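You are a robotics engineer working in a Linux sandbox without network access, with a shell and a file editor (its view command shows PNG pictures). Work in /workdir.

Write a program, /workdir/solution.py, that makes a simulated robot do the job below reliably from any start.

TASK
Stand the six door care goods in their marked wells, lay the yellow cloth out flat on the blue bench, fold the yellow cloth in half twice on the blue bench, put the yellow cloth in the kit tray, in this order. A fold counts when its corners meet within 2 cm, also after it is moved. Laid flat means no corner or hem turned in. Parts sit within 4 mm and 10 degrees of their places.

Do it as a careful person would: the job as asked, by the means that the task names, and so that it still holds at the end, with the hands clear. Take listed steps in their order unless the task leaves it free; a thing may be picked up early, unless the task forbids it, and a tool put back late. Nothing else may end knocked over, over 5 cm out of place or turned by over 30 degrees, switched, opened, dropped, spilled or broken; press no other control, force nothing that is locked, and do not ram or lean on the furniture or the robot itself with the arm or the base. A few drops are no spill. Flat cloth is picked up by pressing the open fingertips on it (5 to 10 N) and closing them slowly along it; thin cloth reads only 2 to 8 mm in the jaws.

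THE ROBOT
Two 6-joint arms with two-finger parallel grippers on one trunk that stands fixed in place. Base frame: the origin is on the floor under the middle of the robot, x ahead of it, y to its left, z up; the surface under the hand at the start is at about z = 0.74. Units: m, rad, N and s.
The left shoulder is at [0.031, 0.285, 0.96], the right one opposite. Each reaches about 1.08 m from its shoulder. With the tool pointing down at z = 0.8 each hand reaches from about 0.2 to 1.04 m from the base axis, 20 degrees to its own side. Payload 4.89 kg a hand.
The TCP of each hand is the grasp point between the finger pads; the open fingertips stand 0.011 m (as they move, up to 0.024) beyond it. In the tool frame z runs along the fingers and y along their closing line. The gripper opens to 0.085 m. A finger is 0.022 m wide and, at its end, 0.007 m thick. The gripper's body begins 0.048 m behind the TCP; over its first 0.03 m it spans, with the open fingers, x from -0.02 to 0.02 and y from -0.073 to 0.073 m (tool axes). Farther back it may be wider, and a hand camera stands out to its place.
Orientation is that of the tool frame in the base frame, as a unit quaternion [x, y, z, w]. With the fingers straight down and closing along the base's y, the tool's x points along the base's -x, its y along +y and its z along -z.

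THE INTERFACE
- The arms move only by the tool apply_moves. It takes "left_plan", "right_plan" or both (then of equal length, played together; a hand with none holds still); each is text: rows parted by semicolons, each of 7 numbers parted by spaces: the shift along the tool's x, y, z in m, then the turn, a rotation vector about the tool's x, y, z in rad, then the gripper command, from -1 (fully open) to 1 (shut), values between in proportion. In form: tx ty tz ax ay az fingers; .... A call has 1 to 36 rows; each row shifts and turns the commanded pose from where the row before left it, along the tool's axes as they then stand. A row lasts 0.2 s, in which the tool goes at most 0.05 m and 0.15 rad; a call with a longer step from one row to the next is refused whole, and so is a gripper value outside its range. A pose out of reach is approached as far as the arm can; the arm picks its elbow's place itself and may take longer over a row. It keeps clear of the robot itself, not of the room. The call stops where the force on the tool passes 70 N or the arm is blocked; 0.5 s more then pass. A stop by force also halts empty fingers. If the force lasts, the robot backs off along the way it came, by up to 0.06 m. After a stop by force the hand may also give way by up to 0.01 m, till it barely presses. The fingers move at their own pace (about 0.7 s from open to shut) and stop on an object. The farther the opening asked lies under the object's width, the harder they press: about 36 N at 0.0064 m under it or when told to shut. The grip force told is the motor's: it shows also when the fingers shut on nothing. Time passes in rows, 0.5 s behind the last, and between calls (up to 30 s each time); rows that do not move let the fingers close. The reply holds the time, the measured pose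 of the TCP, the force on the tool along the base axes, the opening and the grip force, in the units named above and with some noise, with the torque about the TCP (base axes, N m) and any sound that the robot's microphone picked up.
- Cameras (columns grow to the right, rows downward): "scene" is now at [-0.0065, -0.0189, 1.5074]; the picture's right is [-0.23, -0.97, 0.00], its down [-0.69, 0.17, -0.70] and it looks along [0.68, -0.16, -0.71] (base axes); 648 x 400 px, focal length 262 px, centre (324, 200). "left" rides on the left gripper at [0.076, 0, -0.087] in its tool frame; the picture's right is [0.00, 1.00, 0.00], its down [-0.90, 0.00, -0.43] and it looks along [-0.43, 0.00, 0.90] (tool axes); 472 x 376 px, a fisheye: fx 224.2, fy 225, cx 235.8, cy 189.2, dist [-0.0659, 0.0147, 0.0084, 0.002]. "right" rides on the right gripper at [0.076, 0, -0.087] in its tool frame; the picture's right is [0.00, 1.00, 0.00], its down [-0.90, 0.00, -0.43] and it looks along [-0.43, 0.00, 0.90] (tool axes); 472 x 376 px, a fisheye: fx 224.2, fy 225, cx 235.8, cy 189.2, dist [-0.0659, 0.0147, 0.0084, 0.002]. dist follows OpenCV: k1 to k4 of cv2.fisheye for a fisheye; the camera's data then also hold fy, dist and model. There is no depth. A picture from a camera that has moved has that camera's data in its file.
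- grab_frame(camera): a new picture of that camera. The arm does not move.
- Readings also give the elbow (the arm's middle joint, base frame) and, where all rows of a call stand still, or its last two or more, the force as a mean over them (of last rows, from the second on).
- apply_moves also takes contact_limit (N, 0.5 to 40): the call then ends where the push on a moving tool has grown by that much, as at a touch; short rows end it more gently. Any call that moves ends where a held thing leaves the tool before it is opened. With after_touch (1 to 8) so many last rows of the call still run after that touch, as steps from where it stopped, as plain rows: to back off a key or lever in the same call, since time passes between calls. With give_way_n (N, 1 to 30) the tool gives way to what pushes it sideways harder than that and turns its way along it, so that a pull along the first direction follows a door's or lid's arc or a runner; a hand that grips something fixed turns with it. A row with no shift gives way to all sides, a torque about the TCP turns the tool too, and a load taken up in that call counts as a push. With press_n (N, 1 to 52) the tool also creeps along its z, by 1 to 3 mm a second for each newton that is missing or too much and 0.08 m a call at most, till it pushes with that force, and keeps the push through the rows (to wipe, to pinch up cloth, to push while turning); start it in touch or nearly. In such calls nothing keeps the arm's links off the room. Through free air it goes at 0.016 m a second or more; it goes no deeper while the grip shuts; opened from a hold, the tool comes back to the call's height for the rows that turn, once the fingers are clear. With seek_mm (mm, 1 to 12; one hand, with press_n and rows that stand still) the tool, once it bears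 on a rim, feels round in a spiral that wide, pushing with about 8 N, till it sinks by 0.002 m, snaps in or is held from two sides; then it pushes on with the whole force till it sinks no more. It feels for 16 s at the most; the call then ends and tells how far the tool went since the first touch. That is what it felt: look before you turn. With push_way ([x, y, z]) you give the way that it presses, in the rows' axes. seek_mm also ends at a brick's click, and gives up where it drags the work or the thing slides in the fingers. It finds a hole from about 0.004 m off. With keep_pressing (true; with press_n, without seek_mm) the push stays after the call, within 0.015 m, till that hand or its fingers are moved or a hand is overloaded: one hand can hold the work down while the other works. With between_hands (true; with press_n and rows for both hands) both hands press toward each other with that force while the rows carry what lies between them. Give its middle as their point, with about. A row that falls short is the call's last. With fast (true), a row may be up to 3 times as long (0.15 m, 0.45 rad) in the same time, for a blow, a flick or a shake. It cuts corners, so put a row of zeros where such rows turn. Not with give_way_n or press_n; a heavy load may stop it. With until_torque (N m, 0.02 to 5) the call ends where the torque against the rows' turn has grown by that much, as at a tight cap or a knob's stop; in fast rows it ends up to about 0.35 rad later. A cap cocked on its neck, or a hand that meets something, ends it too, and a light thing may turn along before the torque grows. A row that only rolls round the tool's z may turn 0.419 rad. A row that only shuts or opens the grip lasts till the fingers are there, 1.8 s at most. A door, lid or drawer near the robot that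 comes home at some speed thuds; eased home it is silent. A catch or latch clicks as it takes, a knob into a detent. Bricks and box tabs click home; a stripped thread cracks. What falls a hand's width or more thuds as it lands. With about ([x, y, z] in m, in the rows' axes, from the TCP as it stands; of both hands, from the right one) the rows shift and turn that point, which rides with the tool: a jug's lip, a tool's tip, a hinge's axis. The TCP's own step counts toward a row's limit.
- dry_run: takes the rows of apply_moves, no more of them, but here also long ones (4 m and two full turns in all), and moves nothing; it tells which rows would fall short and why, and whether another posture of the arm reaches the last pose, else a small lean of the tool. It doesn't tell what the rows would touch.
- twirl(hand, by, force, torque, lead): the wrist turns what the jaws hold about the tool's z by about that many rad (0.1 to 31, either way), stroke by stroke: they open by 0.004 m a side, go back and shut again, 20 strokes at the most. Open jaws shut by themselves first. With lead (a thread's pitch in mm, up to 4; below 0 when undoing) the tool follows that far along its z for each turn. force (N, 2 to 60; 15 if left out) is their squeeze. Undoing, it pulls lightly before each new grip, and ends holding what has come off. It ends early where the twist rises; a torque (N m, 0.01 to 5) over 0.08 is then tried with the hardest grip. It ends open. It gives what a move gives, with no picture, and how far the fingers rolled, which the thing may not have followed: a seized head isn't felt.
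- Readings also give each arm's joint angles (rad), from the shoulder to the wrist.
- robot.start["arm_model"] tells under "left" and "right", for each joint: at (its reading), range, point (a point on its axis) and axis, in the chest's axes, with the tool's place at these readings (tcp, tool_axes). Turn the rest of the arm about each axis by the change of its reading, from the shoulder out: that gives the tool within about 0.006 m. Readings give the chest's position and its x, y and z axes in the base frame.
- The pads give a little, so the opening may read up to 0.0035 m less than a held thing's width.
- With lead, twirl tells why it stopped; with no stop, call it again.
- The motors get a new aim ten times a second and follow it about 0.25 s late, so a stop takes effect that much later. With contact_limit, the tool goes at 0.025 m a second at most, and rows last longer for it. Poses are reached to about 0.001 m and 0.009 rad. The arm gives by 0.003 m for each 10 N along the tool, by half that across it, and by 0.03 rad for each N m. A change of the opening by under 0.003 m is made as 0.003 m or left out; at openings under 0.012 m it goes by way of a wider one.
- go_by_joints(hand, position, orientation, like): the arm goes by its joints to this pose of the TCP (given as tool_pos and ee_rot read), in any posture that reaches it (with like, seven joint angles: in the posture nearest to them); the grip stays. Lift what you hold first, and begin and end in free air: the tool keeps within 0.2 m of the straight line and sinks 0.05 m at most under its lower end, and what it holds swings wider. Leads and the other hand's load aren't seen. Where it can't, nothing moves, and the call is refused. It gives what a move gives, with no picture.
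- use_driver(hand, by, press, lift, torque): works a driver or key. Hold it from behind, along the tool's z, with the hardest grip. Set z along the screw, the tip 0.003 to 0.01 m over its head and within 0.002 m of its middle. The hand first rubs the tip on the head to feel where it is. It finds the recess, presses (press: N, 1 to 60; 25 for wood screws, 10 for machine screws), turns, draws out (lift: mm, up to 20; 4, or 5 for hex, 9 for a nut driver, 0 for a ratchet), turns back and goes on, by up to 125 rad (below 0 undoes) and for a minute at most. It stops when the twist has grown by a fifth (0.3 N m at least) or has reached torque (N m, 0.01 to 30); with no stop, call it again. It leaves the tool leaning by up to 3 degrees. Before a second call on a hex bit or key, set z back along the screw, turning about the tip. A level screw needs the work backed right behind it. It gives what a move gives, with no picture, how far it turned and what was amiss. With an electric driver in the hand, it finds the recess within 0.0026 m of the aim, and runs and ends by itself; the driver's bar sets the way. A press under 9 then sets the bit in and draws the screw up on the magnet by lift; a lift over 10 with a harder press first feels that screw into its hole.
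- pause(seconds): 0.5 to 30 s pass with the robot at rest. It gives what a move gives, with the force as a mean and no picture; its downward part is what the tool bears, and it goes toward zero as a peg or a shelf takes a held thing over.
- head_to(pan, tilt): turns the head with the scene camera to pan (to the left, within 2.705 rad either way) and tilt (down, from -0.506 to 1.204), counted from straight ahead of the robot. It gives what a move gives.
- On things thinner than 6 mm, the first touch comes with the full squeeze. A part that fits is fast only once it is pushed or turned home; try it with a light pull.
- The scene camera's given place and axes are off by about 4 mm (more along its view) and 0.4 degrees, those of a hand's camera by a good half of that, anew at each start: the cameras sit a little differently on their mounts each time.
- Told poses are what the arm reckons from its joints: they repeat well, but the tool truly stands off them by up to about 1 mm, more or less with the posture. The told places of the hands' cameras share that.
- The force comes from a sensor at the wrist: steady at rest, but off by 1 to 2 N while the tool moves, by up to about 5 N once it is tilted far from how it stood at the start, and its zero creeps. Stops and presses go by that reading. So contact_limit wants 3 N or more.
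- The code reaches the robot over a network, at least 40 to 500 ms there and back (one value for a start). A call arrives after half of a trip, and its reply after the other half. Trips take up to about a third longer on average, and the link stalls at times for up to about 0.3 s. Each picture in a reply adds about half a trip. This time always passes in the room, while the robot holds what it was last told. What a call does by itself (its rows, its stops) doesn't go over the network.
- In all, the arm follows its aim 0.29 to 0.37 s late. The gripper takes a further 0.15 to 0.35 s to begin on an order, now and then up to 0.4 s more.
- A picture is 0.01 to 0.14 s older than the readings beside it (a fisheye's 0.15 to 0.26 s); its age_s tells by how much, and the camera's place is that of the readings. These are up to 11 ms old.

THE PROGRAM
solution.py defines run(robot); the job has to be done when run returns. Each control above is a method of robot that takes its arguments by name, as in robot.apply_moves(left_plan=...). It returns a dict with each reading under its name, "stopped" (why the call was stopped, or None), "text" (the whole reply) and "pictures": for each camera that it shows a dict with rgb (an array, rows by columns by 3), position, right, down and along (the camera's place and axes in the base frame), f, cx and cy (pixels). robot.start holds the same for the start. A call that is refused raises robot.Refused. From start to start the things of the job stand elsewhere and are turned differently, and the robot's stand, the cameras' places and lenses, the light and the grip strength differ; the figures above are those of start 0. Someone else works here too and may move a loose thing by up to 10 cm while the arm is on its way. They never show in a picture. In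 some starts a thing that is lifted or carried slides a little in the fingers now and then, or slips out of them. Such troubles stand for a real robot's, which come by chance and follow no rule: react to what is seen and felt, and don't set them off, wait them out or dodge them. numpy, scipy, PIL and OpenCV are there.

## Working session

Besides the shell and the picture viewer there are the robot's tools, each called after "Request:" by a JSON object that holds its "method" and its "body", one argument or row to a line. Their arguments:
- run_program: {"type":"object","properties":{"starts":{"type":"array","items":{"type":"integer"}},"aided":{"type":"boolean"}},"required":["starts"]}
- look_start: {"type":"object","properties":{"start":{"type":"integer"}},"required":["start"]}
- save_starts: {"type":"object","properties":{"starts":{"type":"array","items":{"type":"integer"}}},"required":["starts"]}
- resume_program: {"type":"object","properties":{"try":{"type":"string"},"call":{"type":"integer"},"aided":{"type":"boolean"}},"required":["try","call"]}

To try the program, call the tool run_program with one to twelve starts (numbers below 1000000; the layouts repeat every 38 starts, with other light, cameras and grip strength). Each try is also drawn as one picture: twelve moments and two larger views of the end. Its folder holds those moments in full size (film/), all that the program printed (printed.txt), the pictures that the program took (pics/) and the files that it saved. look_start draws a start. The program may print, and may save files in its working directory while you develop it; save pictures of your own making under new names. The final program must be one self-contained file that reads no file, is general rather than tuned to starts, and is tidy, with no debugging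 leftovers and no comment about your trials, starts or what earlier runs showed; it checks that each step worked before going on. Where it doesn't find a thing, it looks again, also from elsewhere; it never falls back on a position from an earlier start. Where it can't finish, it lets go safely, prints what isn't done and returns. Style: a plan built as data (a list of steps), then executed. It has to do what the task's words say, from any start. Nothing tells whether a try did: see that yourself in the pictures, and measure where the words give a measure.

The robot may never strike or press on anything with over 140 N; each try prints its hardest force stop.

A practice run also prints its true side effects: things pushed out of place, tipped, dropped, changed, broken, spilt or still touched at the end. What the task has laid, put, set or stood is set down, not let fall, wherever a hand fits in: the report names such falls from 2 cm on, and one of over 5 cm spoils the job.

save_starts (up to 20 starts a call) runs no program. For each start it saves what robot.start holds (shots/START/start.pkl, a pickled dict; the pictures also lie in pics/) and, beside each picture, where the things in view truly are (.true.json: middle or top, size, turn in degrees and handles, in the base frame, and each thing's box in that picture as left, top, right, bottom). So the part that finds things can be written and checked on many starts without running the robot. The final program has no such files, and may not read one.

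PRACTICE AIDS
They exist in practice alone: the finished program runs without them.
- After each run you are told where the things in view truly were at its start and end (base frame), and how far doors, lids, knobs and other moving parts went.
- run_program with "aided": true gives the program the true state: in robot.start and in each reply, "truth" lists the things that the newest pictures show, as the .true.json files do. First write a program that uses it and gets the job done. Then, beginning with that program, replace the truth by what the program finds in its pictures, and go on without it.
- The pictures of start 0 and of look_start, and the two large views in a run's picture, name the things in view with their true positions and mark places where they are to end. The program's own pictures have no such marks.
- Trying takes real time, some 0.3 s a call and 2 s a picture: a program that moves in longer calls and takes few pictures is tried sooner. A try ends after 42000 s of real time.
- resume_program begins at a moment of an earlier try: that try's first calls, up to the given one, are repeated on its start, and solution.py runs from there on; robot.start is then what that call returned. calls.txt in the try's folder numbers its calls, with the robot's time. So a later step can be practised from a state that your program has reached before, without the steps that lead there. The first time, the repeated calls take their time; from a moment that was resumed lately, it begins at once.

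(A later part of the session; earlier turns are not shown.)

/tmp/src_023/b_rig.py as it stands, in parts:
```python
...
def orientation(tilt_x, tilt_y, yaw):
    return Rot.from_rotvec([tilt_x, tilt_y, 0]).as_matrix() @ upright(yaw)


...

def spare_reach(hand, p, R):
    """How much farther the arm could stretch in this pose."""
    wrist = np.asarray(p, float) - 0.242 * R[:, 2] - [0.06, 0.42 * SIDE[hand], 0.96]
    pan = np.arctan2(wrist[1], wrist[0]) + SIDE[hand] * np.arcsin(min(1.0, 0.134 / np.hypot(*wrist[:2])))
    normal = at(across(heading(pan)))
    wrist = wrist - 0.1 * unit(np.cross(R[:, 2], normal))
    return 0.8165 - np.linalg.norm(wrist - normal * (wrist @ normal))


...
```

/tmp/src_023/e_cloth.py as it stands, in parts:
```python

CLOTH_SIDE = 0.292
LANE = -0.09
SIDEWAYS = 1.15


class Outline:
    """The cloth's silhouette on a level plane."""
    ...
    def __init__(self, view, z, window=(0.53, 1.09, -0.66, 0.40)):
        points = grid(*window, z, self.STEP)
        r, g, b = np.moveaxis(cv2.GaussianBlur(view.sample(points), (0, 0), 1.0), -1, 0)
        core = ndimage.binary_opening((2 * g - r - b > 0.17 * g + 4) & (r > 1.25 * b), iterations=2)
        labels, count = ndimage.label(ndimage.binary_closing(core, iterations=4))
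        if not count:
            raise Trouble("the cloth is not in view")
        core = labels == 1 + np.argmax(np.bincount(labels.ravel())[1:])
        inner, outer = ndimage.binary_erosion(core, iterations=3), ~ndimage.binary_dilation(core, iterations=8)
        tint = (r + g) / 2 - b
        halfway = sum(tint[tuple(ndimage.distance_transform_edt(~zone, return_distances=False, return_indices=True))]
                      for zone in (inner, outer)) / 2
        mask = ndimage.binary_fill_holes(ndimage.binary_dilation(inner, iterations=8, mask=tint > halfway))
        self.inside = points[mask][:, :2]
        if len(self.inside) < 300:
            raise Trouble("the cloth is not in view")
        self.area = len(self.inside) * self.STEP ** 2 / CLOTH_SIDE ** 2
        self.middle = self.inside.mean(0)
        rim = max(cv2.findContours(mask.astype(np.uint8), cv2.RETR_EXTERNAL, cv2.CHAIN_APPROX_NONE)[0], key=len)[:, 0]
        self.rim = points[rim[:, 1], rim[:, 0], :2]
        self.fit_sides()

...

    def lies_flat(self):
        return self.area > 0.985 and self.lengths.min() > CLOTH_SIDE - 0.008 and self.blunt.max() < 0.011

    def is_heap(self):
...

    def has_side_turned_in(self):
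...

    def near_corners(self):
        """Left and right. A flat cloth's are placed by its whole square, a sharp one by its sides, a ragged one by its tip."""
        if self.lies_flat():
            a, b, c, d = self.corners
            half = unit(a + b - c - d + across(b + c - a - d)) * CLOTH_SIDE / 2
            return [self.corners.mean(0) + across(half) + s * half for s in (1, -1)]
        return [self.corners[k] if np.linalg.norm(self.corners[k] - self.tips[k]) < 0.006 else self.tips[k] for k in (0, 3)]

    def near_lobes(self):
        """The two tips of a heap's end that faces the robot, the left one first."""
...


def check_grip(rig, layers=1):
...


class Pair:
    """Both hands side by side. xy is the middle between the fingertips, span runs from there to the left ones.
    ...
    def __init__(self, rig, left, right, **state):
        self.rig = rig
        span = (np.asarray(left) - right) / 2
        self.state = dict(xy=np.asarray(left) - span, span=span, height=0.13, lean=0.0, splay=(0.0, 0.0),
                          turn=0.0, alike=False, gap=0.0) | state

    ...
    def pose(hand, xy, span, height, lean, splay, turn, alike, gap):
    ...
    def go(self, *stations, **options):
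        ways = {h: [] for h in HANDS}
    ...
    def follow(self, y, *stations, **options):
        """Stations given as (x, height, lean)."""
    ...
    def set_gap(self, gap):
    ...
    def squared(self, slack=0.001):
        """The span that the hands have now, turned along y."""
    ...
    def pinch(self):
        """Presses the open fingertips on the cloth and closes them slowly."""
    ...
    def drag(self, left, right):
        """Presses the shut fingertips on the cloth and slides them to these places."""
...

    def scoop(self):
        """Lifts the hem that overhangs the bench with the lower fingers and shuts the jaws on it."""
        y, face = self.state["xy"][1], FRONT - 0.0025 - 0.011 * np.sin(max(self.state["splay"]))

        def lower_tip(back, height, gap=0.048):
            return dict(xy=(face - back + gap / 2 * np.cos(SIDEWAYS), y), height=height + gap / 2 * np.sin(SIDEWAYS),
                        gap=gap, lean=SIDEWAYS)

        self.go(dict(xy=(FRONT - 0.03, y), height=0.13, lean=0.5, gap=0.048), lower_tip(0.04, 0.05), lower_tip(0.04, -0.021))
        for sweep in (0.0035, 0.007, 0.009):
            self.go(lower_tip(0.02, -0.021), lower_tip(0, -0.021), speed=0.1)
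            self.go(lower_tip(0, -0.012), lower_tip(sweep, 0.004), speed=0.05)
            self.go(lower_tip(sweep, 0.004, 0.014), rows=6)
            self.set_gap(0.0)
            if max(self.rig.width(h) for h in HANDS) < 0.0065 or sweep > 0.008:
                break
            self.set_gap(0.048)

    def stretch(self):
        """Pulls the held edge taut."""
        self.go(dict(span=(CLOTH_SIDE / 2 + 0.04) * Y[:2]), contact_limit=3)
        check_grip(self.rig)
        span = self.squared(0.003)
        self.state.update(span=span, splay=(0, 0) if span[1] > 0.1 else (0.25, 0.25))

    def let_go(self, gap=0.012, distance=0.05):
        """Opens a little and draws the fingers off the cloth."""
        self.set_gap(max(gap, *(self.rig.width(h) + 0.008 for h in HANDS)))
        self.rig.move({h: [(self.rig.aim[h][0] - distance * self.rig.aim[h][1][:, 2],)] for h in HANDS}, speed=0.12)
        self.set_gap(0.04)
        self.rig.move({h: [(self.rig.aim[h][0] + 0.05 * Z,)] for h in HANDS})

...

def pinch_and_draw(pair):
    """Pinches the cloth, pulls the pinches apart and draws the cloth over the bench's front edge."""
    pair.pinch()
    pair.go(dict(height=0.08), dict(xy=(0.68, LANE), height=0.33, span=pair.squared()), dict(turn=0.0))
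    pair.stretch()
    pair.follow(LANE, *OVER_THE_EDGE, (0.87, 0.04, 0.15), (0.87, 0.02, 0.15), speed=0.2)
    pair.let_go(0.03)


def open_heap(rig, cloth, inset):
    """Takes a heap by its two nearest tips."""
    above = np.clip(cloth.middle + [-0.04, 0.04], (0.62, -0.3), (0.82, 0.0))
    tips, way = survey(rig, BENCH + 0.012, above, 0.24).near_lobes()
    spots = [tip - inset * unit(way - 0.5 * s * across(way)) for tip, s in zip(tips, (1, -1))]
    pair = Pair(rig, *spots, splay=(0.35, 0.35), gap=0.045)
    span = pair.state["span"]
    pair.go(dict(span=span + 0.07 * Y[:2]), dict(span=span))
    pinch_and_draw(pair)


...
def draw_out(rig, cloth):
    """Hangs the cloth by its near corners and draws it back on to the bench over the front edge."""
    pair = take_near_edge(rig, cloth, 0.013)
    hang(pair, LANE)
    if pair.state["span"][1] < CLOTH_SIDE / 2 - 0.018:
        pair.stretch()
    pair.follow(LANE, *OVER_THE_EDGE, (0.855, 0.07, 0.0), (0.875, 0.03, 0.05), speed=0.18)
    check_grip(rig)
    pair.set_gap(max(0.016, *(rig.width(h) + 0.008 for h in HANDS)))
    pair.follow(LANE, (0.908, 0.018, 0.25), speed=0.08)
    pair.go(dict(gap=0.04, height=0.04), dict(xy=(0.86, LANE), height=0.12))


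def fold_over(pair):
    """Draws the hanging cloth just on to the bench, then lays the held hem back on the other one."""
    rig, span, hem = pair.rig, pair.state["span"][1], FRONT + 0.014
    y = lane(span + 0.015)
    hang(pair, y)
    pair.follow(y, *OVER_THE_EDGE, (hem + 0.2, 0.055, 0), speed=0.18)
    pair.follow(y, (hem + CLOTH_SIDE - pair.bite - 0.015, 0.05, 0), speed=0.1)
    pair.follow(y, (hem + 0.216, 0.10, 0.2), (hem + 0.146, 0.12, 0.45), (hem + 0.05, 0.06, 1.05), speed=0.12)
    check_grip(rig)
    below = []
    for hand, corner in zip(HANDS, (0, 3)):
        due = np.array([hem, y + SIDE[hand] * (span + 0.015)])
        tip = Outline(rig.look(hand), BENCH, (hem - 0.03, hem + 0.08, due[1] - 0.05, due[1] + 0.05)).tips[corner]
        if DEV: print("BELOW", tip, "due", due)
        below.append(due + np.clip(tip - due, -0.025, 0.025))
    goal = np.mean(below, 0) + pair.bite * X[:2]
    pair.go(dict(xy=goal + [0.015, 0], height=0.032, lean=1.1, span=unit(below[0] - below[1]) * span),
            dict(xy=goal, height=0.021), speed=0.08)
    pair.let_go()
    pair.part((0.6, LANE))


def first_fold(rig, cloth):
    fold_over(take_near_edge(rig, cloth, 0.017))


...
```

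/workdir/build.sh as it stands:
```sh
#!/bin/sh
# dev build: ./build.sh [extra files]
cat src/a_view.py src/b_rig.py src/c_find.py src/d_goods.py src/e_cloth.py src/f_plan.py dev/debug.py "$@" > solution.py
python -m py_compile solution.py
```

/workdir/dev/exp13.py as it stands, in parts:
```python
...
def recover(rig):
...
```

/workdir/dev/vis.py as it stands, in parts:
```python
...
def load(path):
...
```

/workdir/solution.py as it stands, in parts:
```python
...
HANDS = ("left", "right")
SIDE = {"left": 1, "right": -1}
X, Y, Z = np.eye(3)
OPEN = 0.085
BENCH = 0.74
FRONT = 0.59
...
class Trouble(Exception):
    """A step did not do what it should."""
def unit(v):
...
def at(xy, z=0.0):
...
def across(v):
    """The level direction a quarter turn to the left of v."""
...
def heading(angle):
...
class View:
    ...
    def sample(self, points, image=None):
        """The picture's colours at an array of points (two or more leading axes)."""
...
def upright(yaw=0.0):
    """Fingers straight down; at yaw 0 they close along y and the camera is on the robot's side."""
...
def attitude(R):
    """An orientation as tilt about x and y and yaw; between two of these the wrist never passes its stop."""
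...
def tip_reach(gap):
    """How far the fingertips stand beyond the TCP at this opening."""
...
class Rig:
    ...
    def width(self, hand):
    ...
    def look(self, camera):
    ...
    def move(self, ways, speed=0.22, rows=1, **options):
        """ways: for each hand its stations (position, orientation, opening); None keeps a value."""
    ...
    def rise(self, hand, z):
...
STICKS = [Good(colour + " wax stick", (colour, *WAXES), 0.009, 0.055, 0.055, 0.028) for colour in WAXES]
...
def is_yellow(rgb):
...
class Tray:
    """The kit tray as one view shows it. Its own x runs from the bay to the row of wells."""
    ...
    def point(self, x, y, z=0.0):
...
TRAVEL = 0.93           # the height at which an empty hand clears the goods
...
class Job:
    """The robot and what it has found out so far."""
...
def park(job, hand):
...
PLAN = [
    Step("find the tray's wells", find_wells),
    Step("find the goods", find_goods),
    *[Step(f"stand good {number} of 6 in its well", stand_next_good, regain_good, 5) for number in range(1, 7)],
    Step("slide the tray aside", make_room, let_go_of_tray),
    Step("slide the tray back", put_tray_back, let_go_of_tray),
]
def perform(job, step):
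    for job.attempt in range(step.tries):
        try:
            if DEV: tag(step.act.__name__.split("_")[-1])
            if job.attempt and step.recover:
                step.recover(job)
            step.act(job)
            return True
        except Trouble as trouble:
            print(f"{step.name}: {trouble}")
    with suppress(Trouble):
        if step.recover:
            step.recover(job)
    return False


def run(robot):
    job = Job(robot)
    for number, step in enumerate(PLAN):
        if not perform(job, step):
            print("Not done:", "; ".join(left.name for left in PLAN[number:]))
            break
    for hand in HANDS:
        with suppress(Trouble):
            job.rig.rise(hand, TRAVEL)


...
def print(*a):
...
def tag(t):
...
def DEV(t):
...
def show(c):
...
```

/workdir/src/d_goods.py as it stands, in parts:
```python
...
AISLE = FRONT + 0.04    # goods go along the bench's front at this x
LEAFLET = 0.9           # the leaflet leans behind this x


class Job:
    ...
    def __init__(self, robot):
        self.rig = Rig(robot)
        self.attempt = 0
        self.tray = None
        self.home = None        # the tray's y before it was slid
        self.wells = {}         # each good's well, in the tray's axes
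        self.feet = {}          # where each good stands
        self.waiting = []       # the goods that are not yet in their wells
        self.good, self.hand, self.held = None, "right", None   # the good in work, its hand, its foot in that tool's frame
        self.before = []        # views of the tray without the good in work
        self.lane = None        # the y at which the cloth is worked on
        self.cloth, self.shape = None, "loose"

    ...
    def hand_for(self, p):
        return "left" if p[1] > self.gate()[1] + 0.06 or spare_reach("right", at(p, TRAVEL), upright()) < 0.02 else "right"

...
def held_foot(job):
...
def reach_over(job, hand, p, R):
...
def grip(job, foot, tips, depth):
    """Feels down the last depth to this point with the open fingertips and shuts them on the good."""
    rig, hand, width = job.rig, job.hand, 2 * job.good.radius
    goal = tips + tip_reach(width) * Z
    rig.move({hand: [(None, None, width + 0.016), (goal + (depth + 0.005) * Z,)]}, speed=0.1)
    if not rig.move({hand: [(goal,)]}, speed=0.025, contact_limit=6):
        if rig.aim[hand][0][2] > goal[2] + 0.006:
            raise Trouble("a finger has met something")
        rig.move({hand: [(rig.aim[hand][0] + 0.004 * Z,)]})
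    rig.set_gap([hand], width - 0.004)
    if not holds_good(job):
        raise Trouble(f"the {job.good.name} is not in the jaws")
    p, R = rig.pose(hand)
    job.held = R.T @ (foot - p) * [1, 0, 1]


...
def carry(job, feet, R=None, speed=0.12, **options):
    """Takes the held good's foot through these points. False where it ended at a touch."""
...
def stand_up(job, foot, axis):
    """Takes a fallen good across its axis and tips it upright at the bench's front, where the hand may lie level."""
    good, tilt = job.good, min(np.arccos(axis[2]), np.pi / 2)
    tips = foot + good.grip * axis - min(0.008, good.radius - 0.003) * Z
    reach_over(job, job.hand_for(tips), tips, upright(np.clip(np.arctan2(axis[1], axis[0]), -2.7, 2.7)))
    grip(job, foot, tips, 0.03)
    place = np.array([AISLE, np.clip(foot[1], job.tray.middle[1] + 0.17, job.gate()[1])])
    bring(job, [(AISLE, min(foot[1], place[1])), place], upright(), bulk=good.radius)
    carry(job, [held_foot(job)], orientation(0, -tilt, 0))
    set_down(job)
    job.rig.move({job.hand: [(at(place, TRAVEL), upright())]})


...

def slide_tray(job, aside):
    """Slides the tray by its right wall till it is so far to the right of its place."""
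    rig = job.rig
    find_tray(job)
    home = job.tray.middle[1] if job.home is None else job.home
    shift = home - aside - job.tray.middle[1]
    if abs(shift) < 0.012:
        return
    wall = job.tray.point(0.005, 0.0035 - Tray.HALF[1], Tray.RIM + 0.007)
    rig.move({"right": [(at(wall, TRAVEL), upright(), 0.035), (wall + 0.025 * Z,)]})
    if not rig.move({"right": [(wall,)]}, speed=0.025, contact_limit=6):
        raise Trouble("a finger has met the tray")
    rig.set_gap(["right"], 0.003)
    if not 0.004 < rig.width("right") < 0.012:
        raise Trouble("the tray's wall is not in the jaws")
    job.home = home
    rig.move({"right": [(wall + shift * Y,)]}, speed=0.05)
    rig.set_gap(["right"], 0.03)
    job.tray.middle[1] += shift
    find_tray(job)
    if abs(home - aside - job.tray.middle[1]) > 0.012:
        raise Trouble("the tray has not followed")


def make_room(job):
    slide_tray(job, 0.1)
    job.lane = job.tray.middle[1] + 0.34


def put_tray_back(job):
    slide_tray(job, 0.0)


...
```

```bash
cd /workdir && python - <<'E'
p='src/e_cloth.py'; s=open(p).read()
def rep(a,b):
    global s
    assert s.count(a)==1,(a,s.count(a)); s=s.replace(a,b)
rep('''CLOTH_SIDE = 0.292
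LANE = -0.09
SIDEWAYS = 1.15
''','''CLOTH_SIDE = 0.292
FOLDED = {"wide": (0.5, 1), "long": (1, 0.5), "quarter": (0.5, 0.5)}    # depth and width, in sides
SIDEWAYS = 1.15     # the lean at which the jaws take an edge
OVER_THE_EDGE = (0.565, 0.33, 0), (0.565, 0.20, 0), (0.70, 0.08, 0)
''')
rep('''        r, g, b = np.moveaxis(cv2.GaussianBlur(view.sample(points), (0, 0), 1.0), -1, 0)
        core = ndimage.binary_opening((2 * g - r - b > 0.17 * g + 4) & (r > 1.25 * b), iterations=2)
        labels, count = ndimage.label(ndimage.binary_closing(core, iterations=4))
''','''        rgb = cv2.GaussianBlur(view.sample(points), (0, 0), 1.0)
        labels, count = ndimage.label(ndimage.binary_closing(ndimage.binary_opening(is_yellow(rgb), iterations=2), iterations=4))
''')
rep("tint = (r + g) / 2 - b","tint = rgb @ [0.5, 0.5, -1]")
rep('''    def lies_flat(self):
        return self.area > 0.985 and self.lengths.min() > CLOTH_SIDE - 0.008 and self.blunt.max() < 0.011
''','''    def shape(self, slack=1.0):
        if self.area > 1 - 0.015 * slack and self.lengths.min() > CLOTH_SIDE - 0.008 * slack and self.blunt.max() < 0.007 + 0.004 * slack:
            return "flat"
        for name, sides in FOLDED.items():
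            if np.allclose(self.lengths / CLOTH_SIDE, 2 * sides, atol=0.1) and self.blunt.max() < 0.02 and max(self.waves) < 0.015:
                return name
        return "loose"
''')
rep("        if self.lies_flat():\n","        if self.shape(1.5) == \"flat\":\n")
a=s.index("    def scoop(self):"); b=s.index("    def stretch(self):")
s=s[:a]+'''    def scoop(self, overhang):
        """Lifts the hem that droops over the bench's edge with the lower fingers, on an arc, and shuts the jaws on it."""
        y, face = self.state["xy"][1], FRONT - 0.0025 - 0.011 * np.sin(max(self.state["splay"]))

        def lower_tip(back, height, gap=0.06):
            return dict(xy=(face - back + gap / 2 * np.cos(SIDEWAYS), y), height=height + gap / 2 * np.sin(SIDEWAYS),
                        gap=gap, lean=SIDEWAYS)

        self.go(dict(xy=(FRONT - 0.03, y), height=0.13, lean=0.5, gap=0.06), lower_tip(0.045, 0.05), lower_tip(0.045, -0.034))
        for back in (0.0035, 0.007, 0.009):
            arc = max(back, min(overhang - 0.01, 0.008))
            self.go(lower_tip(0.02, -0.034), lower_tip(0, -0.034), speed=0.1)
            self.go(lower_tip(0, -0.02), lower_tip(arc, -0.006), lower_tip(arc, 0), lower_tip(back, 0.004), speed=0.05)
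            self.go(lower_tip(back, 0.004, 0.014), rows=7)
            self.set_gap(0.0)
            if max(self.rig.width(h) for h in HANDS) < 0.0065 or back > 0.008:
                break
            self.set_gap(0.06)
        self.bite = self.state["xy"][0] - FRONT + overhang - 0.002

'''+s[b:]
a=s.index("    def let_go(self"); 
s=s[:a]+'''    def let_go(self, gap=0.012, distance=0.05, outward=0.0):
        """Opens a little and draws the fingers off the cloth; where they first slide outward, their pulls on it cancel."""
        self.set_gap(max(gap, *(self.rig.width(h) + 0.008 for h in HANDS)))
        if outward:
            self.go(dict(span=self.state["span"] + outward * Y[:2], height=self.state["height"] + 0.006), speed=0.06)
        self.rig.move({h: [(self.rig.aim[h][0] - distance * self.rig.aim[h][1][:, 2],)] for h in HANDS}, speed=0.12)
        self.set_gap(0.04)
        self.rig.move({h: [(self.rig.aim[h][0] + 0.05 * Z,)] for h in HANDS})


def lies_in_tray(job):
    return np.linalg.norm(job.cloth.middle - job.tray.point(*Tray.BAY)[:2]) < 0.035


def survey(job, x=0.76, left=0.0, top=0.001, height=0.29):
    """Looks at the cloth from above this place in its lane, or from where it turns out to be, and notes its shape."""
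    rig, y = job.rig, job.lane + left
    for elsewhere in (job.lane - 0.24, job.lane + 0.08, job.lane):
        rig.move({"left": [(np.array([0.60, job.lane + 0.27, 0.96]), upright(-np.pi / 2), 0.05)],
                  "right": [(np.array([x, y, BENCH + height]), upright(np.pi / 2), OPEN)]})
        view = rig.look("right")
        with suppress(Trouble):
            job.cloth = Outline(view, BENCH + top)
            if DEV: show(job.cloth)
            elsewhere = min(job.cloth.middle[1], job.lane + 0.08)
            if abs(elsewhere - y) < 0.11:
                job.shape = job.shape if lies_in_tray(job) else job.cloth.shape(1 if job.attempt < 2 else 1.5)
                return job.cloth
        y = elsewhere
    raise Trouble("the cloth is not in view")


def expect(job, shape):
    if job.shape != shape:
        raise Trouble(f"the cloth lies {job.shape}, not {shape}")


def pinch_and_draw(job, pair):
    """Pinches the cloth, pulls the pinches apart and draws the cloth over the bench's front edge."""
    pair.pinch()
    pair.go(dict(height=0.08), dict(xy=(0.68, job.lane), height=0.33, span=pair.squared()), dict(turn=0.0))
    pair.stretch()
    pair.follow(job.lane, *OVER_THE_EDGE, (0.87, 0.04, 0.15), (0.87, 0.02, 0.15), speed=0.2)
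    pair.let_go(0.03)


def open_heap(job):
    """Takes a heap by its two nearest tips."""
    above = np.clip(job.cloth.middle + [-0.04, 0.04 - job.lane], (0.62, -0.21), (0.82, 0.09))
    tips, way = survey(job, *above, top=0.012, height=0.24).near_lobes()
    spots = [tip - (0.021 + 0.007 * (job.attempt % 3)) * unit(way - 0.5 * s * across(way)) for tip, s in zip(tips, (1, -1))]
    pair = Pair(job.rig, *spots, splay=(0.35, 0.35), gap=0.045)
    span = pair.state["span"]
    pair.go(dict(span=span + 0.07 * Y[:2]), dict(span=span))
    pinch_and_draw(job, pair)


def draw_by_side(job):
    """Takes the cloth by its right side, so that hems turned in at the sides come to lie near and far."""
    far, front = job.cloth.corners[2:]
    line = unit(front - far)
    spots = front - 0.022 * line - 0.028 * across(line), far + 0.022 * line - 0.028 * across(line)
    pair = Pair(job.rig, *spots, turn=np.pi / 2, alike=True, gap=0.045)
    pair.state["span"] = -across(pair.state["span"])
    pair.go(dict(xy=(0.72, job.lane), height=0.2, turn=0.0), dict(xy=np.mean(spots, 0), height=0.13, turn=np.pi / 2))
    pinch_and_draw(job, pair)


def lane_for(job, half):
    """Where a cloth of this half width is worked on."""
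    return job.lane + max(0, CLOTH_SIDE / 2 - half) / 2


def take_near_edge(job, overhang, layers=1, alike=False):
    """Drags the near edge out over the bench's front edge and takes it there by its ends."""
    left, right = job.cloth.near_corners()
    overhang += 0.003 * (job.attempt % 3)
    half, line = np.linalg.norm(left - right) / 2, unit(left - right)
    inward, splay = -across(line) * (overhang + 0.016), 0.22 * (half < 0.105)
    pair = Pair(job.rig, left + inward - 0.018 * line, right + inward + 0.018 * line, splay=(splay, splay))
    y = np.clip(pair.state["xy"][1], lane_for(job, half) - 0.015, lane_for(job, half) + 0.015)
    pair.drag(*[np.array([FRONT + 0.014, y + s * (half - 0.018)]) for s in (1, -1)])
    if DEV: DEV("gdrag")
    pair.state.update(span=(half - 0.015) * Y[:2], alike=alike)
    pair.scoop(overhang)
    if DEV: print("BITE", pair.bite, pair.state["xy"][0]); DEV("gbit")
    check_grip(job.rig, layers)
    return pair


def hang(pair, y):
    pair.follow(y, (0.60, 0.09, 0.9), (0.70, 0.33, 0.0))
    check_grip(pair.rig)


def draw_out(job):
    """Hangs the cloth by its near corners and draws it back on to the bench over the front edge."""
    rig, y, pair = job.rig, job.lane, take_near_edge(job, 0.014)
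    hang(pair, y)
    if pair.state["span"][1] < CLOTH_SIDE / 2 - 0.018:
        pair.stretch()
    pair.follow(y, *OVER_THE_EDGE, (0.855, 0.07, 0.0), (0.875, 0.03, 0.05), speed=0.18)
    check_grip(rig)
    pair.set_gap(max(0.016, *(rig.width(h) + 0.008 for h in HANDS)))
    pair.follow(y, (0.908, 0.018, 0.25), speed=0.08)
    pair.go(dict(gap=0.04, height=0.04), dict(xy=(0.86, y), height=0.12))


def spread(job):
    """Works on the cloth as its outline calls for, till it lies flat."""
    cloth = survey(job)
    for _ in range(3):
        if job.shape != "flat":
            if DEV: tag("g")
            (open_heap if cloth.is_heap() else draw_by_side if cloth.has_side_turned_in() else draw_out)(job)
            if DEV: tag("r")
            cloth = survey(job)
    expect(job, "flat")


def fold_over(job, pair):
    """Draws the hanging cloth just on to the bench, then lays the held hem back on the other one."""
    rig, span, hem = job.rig, pair.state["span"][1], FRONT + 0.014
    y = lane_for(job, span + 0.015)
    hang(pair, y)
    pair.follow(y, *OVER_THE_EDGE, (hem + 0.2, 0.055, 0), speed=0.18)
    pair.follow(y, (hem + CLOTH_SIDE - pair.bite - 0.015, 0.05, 0), speed=0.1)
    pair.follow(y, (hem + 0.216, 0.10, 0.2), (hem + 0.146, 0.12, 0.45), (hem + 0.05, 0.06, 1.05), speed=0.12)
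    check_grip(rig)
    below = []
    for hand, corner in zip(HANDS, (0, 3)):
        due = tip = np.array([hem, y + SIDE[hand] * (span + 0.015)])
        with suppress(Trouble):
            tip = Outline(rig.look(hand), BENCH, (hem - 0.03, hem + 0.08, due[1] - 0.05, due[1] + 0.05)).tips[corner]
        if DEV: print("BELOW", tip, "due", due)
        below.append(due + np.clip(tip - due, -0.025, 0.025))
    goal = np.mean(below, 0) + pair.bite * X[:2]
    pair.go(dict(xy=goal + [0.015, 0], height=0.032, lean=1.1, span=unit(below[0] - below[1]) * span),
            dict(xy=goal, height=0.021), speed=0.08)
    pair.let_go()
    pair.go(dict(xy=(0.6, job.lane), height=0.18, span=0.14 * Y[:2], lean=0.0, splay=(0, 0)))


def first_fold(job):
    if DEV: tag("gf1")
    fold_over(job, take_near_edge(job, 0.017))
    if DEV: tag("fold1")
    survey(job, 0.66, top=0.003)
    expect(job, "wide")


def turn_lengthwise(job):
    """Lifts the once folded cloth by its paired corners and lays it down with a short side along the front edge."""
    if DEV: tag("gturn")
    pair = take_near_edge(job, 0.017, layers=2, alike=True)
    x, y = FRONT + pair.state["span"][1] + 0.02, job.lane - 0.016
    pair.follow(pair.state["xy"][1], (0.60, 0.07, 0.9), (0.68, 0.18, 0.45), speed=0.18)
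    pair.go(*[dict(xy=(x, y + 0.05 * k), turn=k * np.pi / 6) for k in (1, 2, 3)])
    check_grip(job.rig)
    pair.go(*[dict(xy=(x, y + back), height=height, lean=lean)
              for back, height, lean in ((0.15, 0.14, 0.45), (0.11, 0.115, 0.45), (0.05, 0.065, 0.5), (0, 0.018, 0.6))], speed=0.12)
    check_grip(job.rig)
    pair.let_go(0.014, 0.04, outward=0.03)
    pair.go(dict(height=0.18, lean=0.3), dict(xy=(0.68, job.lane), turn=0.0, lean=0.0))
    if DEV: tag("fold1t")
    survey(job, 0.66, top=0.003)
    expect(job, "long")


def second_fold(job):
    if DEV: tag("gf2")
    fold_over(job, take_near_edge(job, 0.018, layers=2))
    if DEV: tag("fold2")
    survey(job, 0.61, 0.04, top=0.004, height=0.2)
    expect(job, "quarter")


def stow(job):
    """Lifts the folded cloth by its corners and lays it in the tray's bay, the crease first."""
    if lies_in_tray(job):
        return
    if DEV: tag("gstow")
    pair = take_near_edge(job, 0.021, layers=4)
    y = pair.state["xy"][1]
    pair.go(dict(xy=(0.60, y), height=0.07, lean=0.9), dict(xy=(0.68, y), height=0.2, lean=0.6, splay=(0.38, 0.02)), speed=0.15)
    x, y, _ = job.tray.point(*Tray.BAY)
    pair.follow(y, (x + 0.02, 0.2, 0.6), (x + 0.08, 0.18, 0.6), speed=0.15)
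    pair.follow(y, (x + 0.08, 0.155, 0.6), (x + 0.043, 0.115, 0.6), (x - 0.02, 0.05, 0.6), (x - 0.049, 0.022, 0.6), speed=0.13)
    check_grip(job.rig)
    pair.let_go(0.018, 0.06, outward=0.028)
    pair.go(dict(xy=(0.66, y + 0.13), height=0.18, span=0.12 * Y[:2], lean=0.3, splay=(0.1, 0)))
    if DEV: tag("end")
    survey(job, x, y - job.lane, top=0.016, height=0.2)
    if not lies_in_tray(job):
        raise Trouble("the cloth does not lie in the tray")


def regain_cloth(job):
    """After a mishap: a cloth that hangs is drawn on to the bench, and a folded one that overhangs is dragged back."""
    rig, was_loose = job.rig, job.shape == "loose"
    tips = [p + R[:, 2] * tip_reach(rig.gap[h]) for h in HANDS for p, R in [rig.pose(h)]]
    pair = Pair(rig, tips[0][:2], tips[1][:2], splay=(0.3, 0.3), alike=attitude(rig.pose("right")[1])[2] < np.pi / 4)
    if any(rig.gap[h] == 0 and rig.width(h) > 0.0006 and tip[2] > BENCH + 0.08 for h, tip in zip(HANDS, tips)):
        pair.go(dict(xy=(0.70, job.lane), height=0.33, span=np.clip(pair.squared(), 0, 0.14)))
        pair.follow(job.lane, *OVER_THE_EDGE, (0.87, 0.02, 0.15))
    if min(rig.aim[h][0][2] for h in HANDS) < BENCH + 0.15:
        pair.let_go(0.03)
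    cloth = survey(job, 0.7)
    if not was_loose and cloth.inside[:, 0].min() < FRONT - 0.004 and cloth.tips[1:3, 0].max() < 0.895:
        if DEV: tag("gback")
        spots = cloth.tips[1:3] - [[0.025, 0.02], [0.025, -0.02]]
        splay = 0.22 * (spots[0, 1] - spots[1, 1] < 0.18)
        Pair(rig, *spots, splay=(splay, splay)).drag(*(spots + 0.036 * X[:2]))
        survey(job, 0.7)
'''
rep('''        self.rig = rig
        span = (np.asarray(left) - right) / 2
''','''        self.rig = rig
        self.bite = 0.0     # how far from the hem's edge the fingertips hold it
        span = (np.asarray(left) - right) / 2
''')
open(p,'w').write(s)
E
cat > src/f_plan.py <<'E'


@dataclass(frozen=True)
class Step:
    name: str
    act: object
    recover: object = None  # what makes ready for another try
    tries: int = 3
    needs: str = None       # the cloth's shape that the step starts from


PLAN = [
    Step("find the tray's wells", find_wells),
    Step("find the goods", find_goods),
    *[Step(f"stand good {number} of 6 in its well", stand_next_good, regain_good, 8) for number in range(1, 7)],
    Step("slide the tray aside", make_room, let_go_of_tray, needs="loose"),
    Step("lay the cloth out flat", spread, regain_cloth, 7),
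    Step("fold the cloth in half", first_fold, regain_cloth, 4, "flat"),
    Step("turn the cloth lengthwise", turn_lengthwise, regain_cloth, 4, "wide"),
    Step("fold the cloth in half again", second_fold, regain_cloth, 4, "long"),
    Step("slide the tray back", put_tray_back, let_go_of_tray, needs="quarter"),
    Step("put the cloth in the tray", stow, regain_cloth, 4, "quarter"),
]


def perform(job, step):
    """Tries a step till it is done or the cloth no longer lies as it needs. False where the tries run out."""
    for job.attempt in range(step.tries):
        try:
            if DEV: tag(step.act.__name__.split("_")[-1])
            if job.attempt and step.recover:
                step.recover(job)
            if step.needs in (None, job.shape):
                step.act(job)
            return True
        except Trouble as trouble:
            print(f"{step.name}: {trouble}")
    with suppress(Trouble):
        if step.recover:
            step.recover(job)
    return False


def run(robot):
    job, number, needs = Job(robot), 0, [step.needs for step in PLAN]
    for _ in range(len(PLAN) + 12):
        if number == len(PLAN) or not perform(job, PLAN[number]):
            break
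        number = number + 1 if needs[number] in (None, job.shape) else needs.index(job.shape)
    if number < len(PLAN):
        print("Not done:", "; ".join(step.name for step in PLAN[number:]))
    for hand in HANDS:
        with suppress(Trouble):
            job.rig.rise(hand, TRAVEL)
E
./build.sh && wc -l solution.py
```

```text
1305 solution.py
```

```bash
cd /workdir && cat > dev/fake2.py <<'E'
"""Kinematic stand-in for the whole program: checks rows, reach, joints and code paths."""
import sys,pickle,numpy as np,glob,os,builtins
from scipy.spatial.transform import Rotation as Rot
sys.path.insert(0,'/workdir/dev'); import kin
os.makedirs('/tmp/fk',exist_ok=True); os.chdir('/tmp/fk')
ns={}; exec(open('/workdir/solution.py').read(),ns); G=type('G',(),{'__getattr__':lambda s,k:ns[k]})()
np.set_printoptions(precision=3,suppress=True,linewidth=200)
class Robot:
    class Refused(Exception): pass
    thick=0.002; label=''
    def __init__(s):
        s.start=pickle.load(open('/workdir/shots/5/start.pkl','rb')); s.now={k:v for k,v in s.start.items() if k!='pictures'}
        s.arm={h:kin.Arm(s.start,h) for h in ('left','right')}
        for h,a in s.arm.items(): a.ik(a.tcp,a.R0)
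    def pause(s,**k): return s.now
    def grab_frame(s,camera): return dict(pictures={camera:s.start['pictures'][camera]})
    def apply_moves(s,**k):
        s.now=dict(s.now,stopped=None); hs=[h for h in ('left','right') if h+'_plan' in k]; warn={}
        for rows in zip(*[k[h+'_plan'].split(';') for h in hs]):
            if 'contact_limit' in k and len(hs)==2 and abs(s.now['left_tool_pos'][1]-s.now['right_tool_pos'][1])>0.25: s.now['stopped']='touch'; break
            for h,r in zip(hs,rows):
                p=np.array(s.now[h+'_tool_pos']); R=Rot.from_quat(s.now[h+'_ee_rot'])
                r=np.array(r.split(),float); assert np.linalg.norm(r[:3])<=0.05 and np.linalg.norm(r[3:6])<=0.15,(r,s.label)
                p=p+R.apply(r[:3]); R=R*Rot.from_rotvec(r[3:6]); m=ns['spare_reach'](h,p,R.as_matrix()); e,room,j=s.arm[h].ik(p,R.as_matrix())
                if m<0.008: warn['REACH'+h]=min(warn.get('REACH'+h,(9,)),(round(m,3),p.round(3).tolist()))
                if room<0.03: warn['JOINT'+h]=min(warn.get('JOINT'+h,(9,)),(round(room,3),j,p.round(3).tolist()))
                s.now[h+'_tool_pos']=p; s.now[h+'_ee_rot']=R.as_quat(); s.now[h+'_grip_width']=max(s.thick,(1-r[6])/2*0.085); s.now[h+'_grasp_force']=20
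            d=kin.gap(*s.arm.values())
            if d<0.03: warn['ARMS']=min(warn.get('ARMS',(9,)),(round(d,3),np.round(s.now['left_tool_pos'],3).tolist(),np.round(s.now['right_tool_pos'],3).tolist()))
        if k.get('contact_limit')==4: s.now['stopped']='touch'
        for w,v in warn.items(): print(s.label,w,*v)
        rows=k[hs[0]+'_plan'].split(';'); assert len(rows)<=36
        s.now['t']+=0.2*len(rows)+0.7
        return s.now
def make(y=-0.33):
    r=Robot(); job=G.Job(r); job.rig.look=lambda c:None; ns['DEV']=None
    job.tray=G.Tray.__new__(G.Tray); job.tray.middle=np.array([.798,y]); job.tray.turn=0; job.lane=y+.24
    return r,job
if 'goods' in sys.argv:
  for ty in (-.33,-.23):
    for xy in ((.70,0),(.82,-.06),(.82,.08),(.62,0),(.62,.2),(.62,.45),(.8,.42),(.65,.6),(.8,.8),(.62,.85),(.75,-.2)):
      for yaw in (0,1.57,-1.57,3.1,-3.1):
        r,job=make(ty); good=job.good=G.STICKS[0]; r.thick=2*good.radius; r.label=f"{ty} {xy} {yaw}"
        for h in G.HANDS: G.park(job,h)
        foot=np.array([xy[0],ty+xy[1],.752]); job.feet={good:foot}
        G.stand_up(job,foot,G.at(G.heading(yaw)))
  print('held',job.feet,r.arm['right'].rng)
if 'cloth' in sys.argv:
  class Sq:
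    def __init__(s,x0,x1,y0,y1,sh):
        s.corners=s.tips=s.inside=np.array([[x0,y1],[x1,y1],[x1,y0],[x0,y0]]); s.middle=s.corners.mean(0); s.sh=sh
    def shape(s,*a): return s.sh
    def near_corners(s): return list(s.corners[[0,3]])
  for ty in (-.33,-.23):
    r,job=make(ty); L=job.lane; nxt=[None]
    def Out(view,z,window=None):
        if window is not None: x,y=window[0]+0.03,(window[2]+window[3])/2; return Sq(x,x+.1,y,y,'')
        return nxt[0]
    ns['Outline']=Out
    flat,wide,long,quarter=Sq(.605,.897,L-.146,L+.146,'flat'),Sq(.6,.746,L-.146,L+.146,'wide'),Sq(.596,.888,L-.045,L+.105,'long'),Sq(.602,.75,L-.05,L+.1,'quarter')
    for f,a,b in ((G.draw_out,flat,flat),(G.first_fold,flat,wide),(G.turn_lengthwise,wide,long),(G.second_fold,long,quarter),(G.stow,quarter,Sq(.69,.84,ty-.073,ty+.073,'quarter'))):
        r.label=f"{ty} {f.__name__}"; nxt[0]=a; G.survey(job); nxt[0]=b; t=r.now['t']; f(job); print(r.label,round(r.now['t']-t))
    for c in (flat,wide,long,quarter):
        r.label=f"{ty} back {c.sh}"; nxt[0]=c; G.survey(job); G.take_near_edge(job,.018,alike=c is wide); c.corners-=[.025,0]; G.regain_cloth(job)
E
python dev/fake2.py cloth; python dev/fake2.py goods | cut -c1-150 | awk '!s[$1 $2 $3 $4 $5]++' | head -70
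```

```text
-0.33 draw_out 30
-0.33 first_fold 42
-0.33 turn_lengthwise 49
-0.33 second_fold 42
-0.33 stow 38
-0.23 draw_out 30
-0.23 first_fold 42
-0.23 turn_lengthwise REACHright -0.023 [0.872, 0.134, 0.942]
-0.23 turn_lengthwise REACHright -0.019 [0.872, 0.134, 0.922]
-0.23 turn_lengthwise REACHright -0.006 [0.902, -0.012, 0.941]
-0.23 turn_lengthwise JOINTright -0.004 3 [0.902, -0.012, 0.941]
-0.23 turn_lengthwise 49
-0.23 second_fold 42
-0.23 stow 38
-0.33 (0.7, 0) 0 JOINTright 0.024 4 [0.612, -0.16, 0.83]
-0.33 (0.7, 0) 1.57 JOINTright 0.024 4 [0.612, -0.16, 0.83]
-0.33 (0.7, 0) -1.57 JOINTright 0.024 4 [0.612, -0.16, 0.83]
-0.33 (0.7, 0) 3.1 JOINTright 0.022 4 [0.612, -0.16, 0.827]
-0.33 (0.7, 0) -3.1 JOINTright 0.022 4 [0.612, -0.16, 0.827]
-0.33 (0.82, -0.06) 0 JOINTright 0.024 4 [0.612, -0.16, 0.83]
-0.33 (0.82, -0.06) 1.57 JOINTright 0.024 4 [0.612, -0.16, 0.83]
-0.33 (0.82, -0.06) -1.57 JOINTright 0.024 4 [0.612, -0.16, 0.83]
-0.33 (0.82, -0.06) 3.1 JOINTright 0.022 4 [0.612, -0.16, 0.827]
-0.33 (0.82, -0.06) -3.1 JOINTright 0.022 4 [0.612, -0.16, 0.827]
-0.33 (0.82, 0.08) 0 JOINTright 0.024 4 [0.612, -0.16, 0.83]
-0.33 (0.82, 0.08) 1.57 JOINTright 0.024 4 [0.612, -0.16, 0.83]
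-0.33 (0.82, 0.08) -1.57 JOINTright 0.024 4 [0.612, -0.16, 0.83]
-0.33 (0.82, 0.08) 3.1 JOINTright 0.022 4 [0.612, -0.16, 0.827]
-0.33 (0.82, 0.08) -3.1 JOINTright 0.022 4 [0.612, -0.16, 0.827]
-0.33 (0.62, 0) 0 JOINTright 0.024 4 [0.612, -0.16, 0.83]
-0.33 (0.62, 0) 1.57 JOINTright 0.024 4 [0.612, -0.16, 0.83]
-0.33 (0.62, 0) -1.57 JOINTright 0.024 4 [0.612, -0.16, 0.83]
-0.33 (0.62, 0) 3.1 JOINTright 0.022 4 [0.612, -0.16, 0.827]
-0.33 (0.62, 0) -3.1 JOINTright 0.022 4 [0.612, -0.16, 0.827]
-0.33 (0.62, 0.2) 0 JOINTright 0.022 4 [0.612, -0.13, 0.761]
-0.33 (0.62, 0.2) 1.57 JOINTright 0.022 4 [0.612, -0.13, 0.761]
-0.33 (0.62, 0.2) -1.57 JOINTright 0.022 4 [0.612, -0.13, 0.761]
-0.33 (0.62, 0.2) 3.1 JOINTright 0.021 4 [0.612, -0.13, 0.758]
-0.33 (0.62, 0.2) -3.1 JOINTright 0.021 4 [0.612, -0.13, 0.758]
-0.33 (0.62, 0.45) -3.1 JOINTright -0.263 6 [0.587, 0.119, 0.856]
-0.33 (0.8, 0.42) 0 JOINTleft 0.028 4 [0.572, 0.09, 0.761]
-0.33 (0.8, 0.42) 1.57 JOINTleft 0.028 4 [0.572, 0.09, 0.761]
-0.33 (0.8, 0.42) -1.57 JOINTleft 0.028 4 [0.572, 0.09, 0.761]
-0.33 (0.8, 0.42) -3.1 JOINTright -0.115 6 [0.767, 0.089, 0.856]
-0.33 (0.65, 0.6) 0 JOINTleft 0.007 4 [0.572, 0.1, 0.761]
-0.33 (0.65, 0.6) 1.57 JOINTleft 0.007 4 [0.572, 0.1, 0.761]
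-0.33 (0.65, 0.6) -1.57 JOINTleft 0.007 4 [0.572, 0.1, 0.761]
-0.33 (0.65, 0.6) 3.1 JOINTleft 0.005 4 [0.572, 0.1, 0.758]
-0.33 (0.65, 0.6) -3.1 JOINTleft 0.005 4 [0.572, 0.1, 0.758]
-0.33 (0.8, 0.8) 0 JOINTleft 0.007 4 [0.572, 0.1, 0.761]
-0.33 (0.8, 0.8) 1.57 JOINTleft 0.007 4 [0.572, 0.1, 0.761]
-0.33 (0.8, 0.8) -1.57 JOINTleft 0.007 4 [0.572, 0.1, 0.761]
-0.33 (0.8, 0.8) 3.1 JOINTleft 0.005 4 [0.572, 0.1, 0.758]
-0.33 (0.8, 0.8) -3.1 JOINTleft 0.005 4 [0.572, 0.1, 0.758]
-0.33 (0.62, 0.85) 0 JOINTleft 0.007 4 [0.572, 0.1, 0.761]
-0.33 (0.62, 0.85) 1.57 JOINTleft 0.007 4 [0.572, 0.1, 0.761]
-0.33 (0.62, 0.85) -1.57 JOINTleft 0.007 4 [0.572, 0.1, 0.761]
-0.33 (0.62, 0.85) 3.1 JOINTleft 0.005 4 [0.572, 0.1, 0.758]
-0.33 (0.62, 0.85) -3.1 JOINTleft -0.084 6 [0.587, 0.519, 0.856]
-0.33 (0.75, -0.2) 0 JOINTright 0.024 4 [0.612, -0.16, 0.83]
-0.33 (0.75, -0.2) 1.57 JOINTright 0.024 4 [0.612, -0.16, 0.83]
-0.33 (0.75, -0.2) -1.57 JOINTright 0.024 4 [0.612, -0.16, 0.83]
-0.33 (0.75, -0.2) 3.1 JOINTright -0.012 6 [0.717, -0.529, 0.856]
-0.33 (0.75, -0.2) -3.1 JOINTright 0.022 4 [0.612, -0.16, 0.827]
-0.23 (0.62, 0.2) -3.1 JOINTright -0.075 6 [0.587, -0.031, 0.856]
-0.23 (0.62, 0.45) -3.1 JOINTright -0.364 6 [0.587, 0.219, 0.856]
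-0.23 (0.8, 0.42) 0 JOINTleft -0.027 4 [0.612, 0.19, 0.83]
-0.23 (0.8, 0.42) 1.57 JOINTleft -0.027 4 [0.612, 0.19, 0.83]
-0.23 (0.8, 0.42) -1.57 JOINTleft -0.027 4 [0.612, 0.19, 0.83]
-0.23 (0.8, 0.42) 3.1 JOINTleft -0.03 4 [0.612, 0.19, 0.827]
-0.23 (0.8, 0.42) -3.1 JOINTleft -0.03 4 [0.612, 0.19, 0.827]
-0.23 (0.65, 0.6) 0 JOINTleft -0.044 4 [0.612, 0.2, 0.83]
-0.23 (0.65, 0.6) 1.57 JOINTleft -0.044 4 [0.612, 0.2, 0.83]
-0.23 (0.65, 0.6) -1.57 JOINTleft -0.044 4 [0.612, 0.2, 0.83]
-0.23 (0.65, 0.6) 3.1 JOINTleft -0.047 4 [0.612, 0.2, 0.827]
-0.23 (0.65, 0.6) -3.1 JOINTleft -0.047 4 [0.612, 0.2, 0.827]
-0.23 (0.8, 0.8) 0 JOINTleft -0.044 4 [0.612, 0.2, 0.83]
-0.23 (0.8, 0.8) 1.57 JOINTleft -0.044 4 [0.612, 0.2, 0.83]
-0.23 (0.8, 0.8) -1.57 JOINTleft -0.044 4 [0.612, 0.2, 0.83]
-0.23 (0.8, 0.8) 3.1 JOINTleft -0.047 4 [0.612, 0.2, 0.827]
-0.23 (0.8, 0.8) -3.1 JOINTleft -0.04 6 [0.767, 0.569, 0.856]
-0.23 (0.62, 0.85) 0 JOINTleft -0.044 4 [0.612, 0.2, 0.83]
-0.23 (0.62, 0.85) 1.57 JOINTleft -0.044 4 [0.612, 0.2, 0.83]
-0.23 (0.62, 0.85) -1.57 JOINTleft -0.044 4 [0.612, 0.2, 0.83]
```

```bash
cd /workdir && python - <<'E'
def edit(p,pairs):
    s=open(p).read()
    for a,b in pairs:
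        assert a in s,(p,a); s=s.replace(a,b)
    open(p,'w').write(s)
edit('src/b_rig.py',[('''def spare_reach(hand, p, R):
    """How much farther the arm could stretch in this pose."""
    wrist = np.asarray(p, float) - 0.242 * R[:, 2] - [0.06, 0.42 * SIDE[hand], 0.96]
    pan = np.arctan2(wrist[1], wrist[0]) + SIDE[hand] * np.arcsin(min(1.0, 0.134 / np.hypot(*wrist[:2])))
    normal = at(across(heading(pan)))
    wrist = wrist - 0.1 * unit(np.cross(R[:, 2], normal))
    return 0.8165 - np.linalg.norm(wrist - normal * (wrist @ normal))
''','''def posture(hand, p, R):
    """The shoulder's pan in this pose, and how much farther the arm could stretch."""
    wrist = np.asarray(p, float) - 0.242 * R[:, 2] - [0.06, 0.42 * SIDE[hand], 0.96]
    pan = np.arctan2(wrist[1], wrist[0]) + SIDE[hand] * np.arcsin(min(1.0, 0.134 / np.hypot(*wrist[:2])))
    normal = at(across(heading(pan)))
    wrist = wrist - 0.1 * unit(np.cross(R[:, 2], normal))
    return pan, 0.8165 - np.linalg.norm(wrist - normal * (wrist @ normal))
''')])
edit('src/d_goods.py',[('spare_reach("right", at(p, TRAVEL), upright()) < 0.02','posture("right", at(p, TRAVEL), upright())[1] < 0.02'),
("    goal = tips + tip_reach(width) * Z\n","    goal = tips - tip_reach(width) * rig.aim[hand][1][:, 2]\n"),
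('''    good, tilt = job.good, min(np.arccos(axis[2]), np.pi / 2)
    tips = foot + good.grip * axis - min(0.008, good.radius - 0.003) * Z
    reach_over(job, job.hand_for(tips), tips, upright(np.clip(np.arctan2(axis[1], axis[0]), -2.7, 2.7)))
''','''    good, tilt, lean = job.good, min(np.arccos(axis[2]), np.pi / 2), 0.25
    tips = foot + good.grip * axis - min(0.008, good.radius - 0.004) * Z
    hand = job.hand_for(tips + 0.06 * axis)
    yaws = np.clip(posture(hand, tips, upright())[0] + np.linspace(-2.85, 2.85, 200), -3.1, 3.1)
    yaw = max(yaws, key=lambda angle: heading(angle) @ axis[:2])
    reach_over(job, hand, tips, orientation(*lean * across(heading(yaw)), yaw))
'''),
('''place], upright(), bulk=good.radius)
    carry(job, [held_foot(job)], orientation(0, -tilt, 0))''','''place], orientation(0, lean, 0), bulk=good.radius)
    carry(job, [held_foot(job)], orientation(0, lean - tilt, 0))'''),
("    job.rig.move({job.hand: [(at(place, TRAVEL), upright())]})","    job.rig.move({hand: [(at(place, TRAVEL), upright())]})"),
("        self.lane = None        # the y at which the cloth is worked on\n",""),
("LEAFLET = 0.9           # the leaflet leans behind this x\n","LEAFLET = 0.9           # the leaflet leans behind this x\nLANE = -0.09            # both hands reach the whole cloth where its middle is at this y\n"),
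('''def slide_tray(job, aside):
    """Slides the tray by its right wall till it is so far to the right of its place."""''','''def slide_tray(job, limit):
    """Slides the tray by its right wall to its own place, or to this y where that lies farther right."""'''),
("    shift = home - aside - job.tray.middle[1]\n","    goal = min(home, limit)\n    shift = goal - job.tray.middle[1]\n"),
("    job.tray.middle[1] += shift\n","    job.tray.middle[1] = goal\n"),
("abs(home - aside - job.tray.middle[1])","abs(goal - job.tray.middle[1])"),
("    slide_tray(job, 0.1)\n    job.lane = job.tray.middle[1] + 0.34\n","    slide_tray(job, LANE - 0.34)\n"),
("slide_tray(job, 0.0)","slide_tray(job, np.inf)"),
])
s=open('src/e_cloth.py').read().replace('job.lane','LANE').replace('lane_for(job, ','lane_for(').replace('def pinch_and_draw(job, pair)','def pinch_and_draw(pair)').replace('pinch_and_draw(job, pair)','pinch_and_draw(pair)')
s=s.replace('def fold_over(job, pair)','def fold_over(pair)').replace('rig, span, hem = job.rig, pair','rig, span, hem = pair.rig, pair').replace('fold_over(job, take','fold_over(take')
s=s.replace('''def survey(job, x=0.76, left=0.0, top=0.001, height=0.29):
    """Looks at the cloth from above this place in its lane, or from where it turns out to be, and notes its shape."""
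    rig, y = job.rig, LANE + left
''','''def survey(job, x=0.76, y=LANE, top=0.001, height=0.29):
    """Looks at the cloth from above this place, or from where it turns out to be, and notes its shape."""
    rig = job.rig
''').replace("[-0.04, 0.04 - LANE], (0.62, -0.21), (0.82, 0.09))","[-0.04, 0.04], (0.62, -0.3), (0.82, 0.0))").replace("survey(job, 0.61, 0.04,","survey(job, 0.61, LANE + 0.04,").replace("survey(job, x, y - LANE,","survey(job, x, y,")
s=s.replace("    rig, y, pair = job.rig, LANE, take_near_edge(job, 0.014)\n    hang(pair, y)","    rig, pair = job.rig, take_near_edge(job, 0.014)\n    hang(pair, LANE)").replace("pair.follow(y, *OVER_THE_EDGE, (0.855","pair.follow(LANE, *OVER_THE_EDGE, (0.855").replace("pair.follow(y, (0.908","pair.follow(LANE, (0.908").replace("dict(xy=(0.86, y), height=0.12)","dict(xy=(0.86, LANE), height=0.12)")
open('src/e_cloth.py','w').write(s)
edit('dev/fake2.py',[("ns['spare_reach'](h,p,R.as_matrix())","ns['posture'](h,p,R.as_matrix())[1]"),("L=job.lane","L=G.LANE")])
E
./build.sh; python dev/fake2.py cloth; python dev/fake2.py goods | cut -c1-150 | awk '!s[$1 $2 $3 $4 $5]++' | head -40
```

```text
-0.33 draw_out 30
-0.33 first_fold 42
-0.33 turn_lengthwise 49
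-0.33 second_fold 42
-0.33 stow 38
-0.23 draw_out 30
-0.23 first_fold 42
-0.23 turn_lengthwise 49
-0.23 second_fold 42
-0.23 stow 37
-0.33 (0.8, 0.42) 0 REACHleft -0.005 [0.833, 0.09, 0.93]
-0.33 (0.8, 0.42) 0 JOINTleft -0.394 3 [0.833, 0.09, 0.857]
-0.23 (0.82, 0.08) 0 REACHleft -0.131 [0.853, -0.15, 0.93]
-0.23 (0.82, 0.08) 0 JOINTleft -1.003 3 [0.669, -0.06, 0.815]
-0.23 (0.62, 0.45) -1.57 REACHright 0.005 [0.669, 0.2, 0.815]
-0.23 (0.62, 0.45) 3.1 REACHright 0.005 [0.669, 0.2, 0.815]
-0.23 (0.62, 0.45) -3.1 REACHright 0.005 [0.669, 0.2, 0.815]
held {Good(name='white wax stick', colours=('white', 'white', 'beige', 'red', 'brown'), radius=0.009, height=0.055, body=0.055, grip=0.033, cap=0.0): 
 [-1.658  1.955]
 [ 0.     0.   ]
 [ 0.035  2.862]
 [-1.152  4.765]
 [-2.967  2.967]
 [-3.054  3.054]]
```

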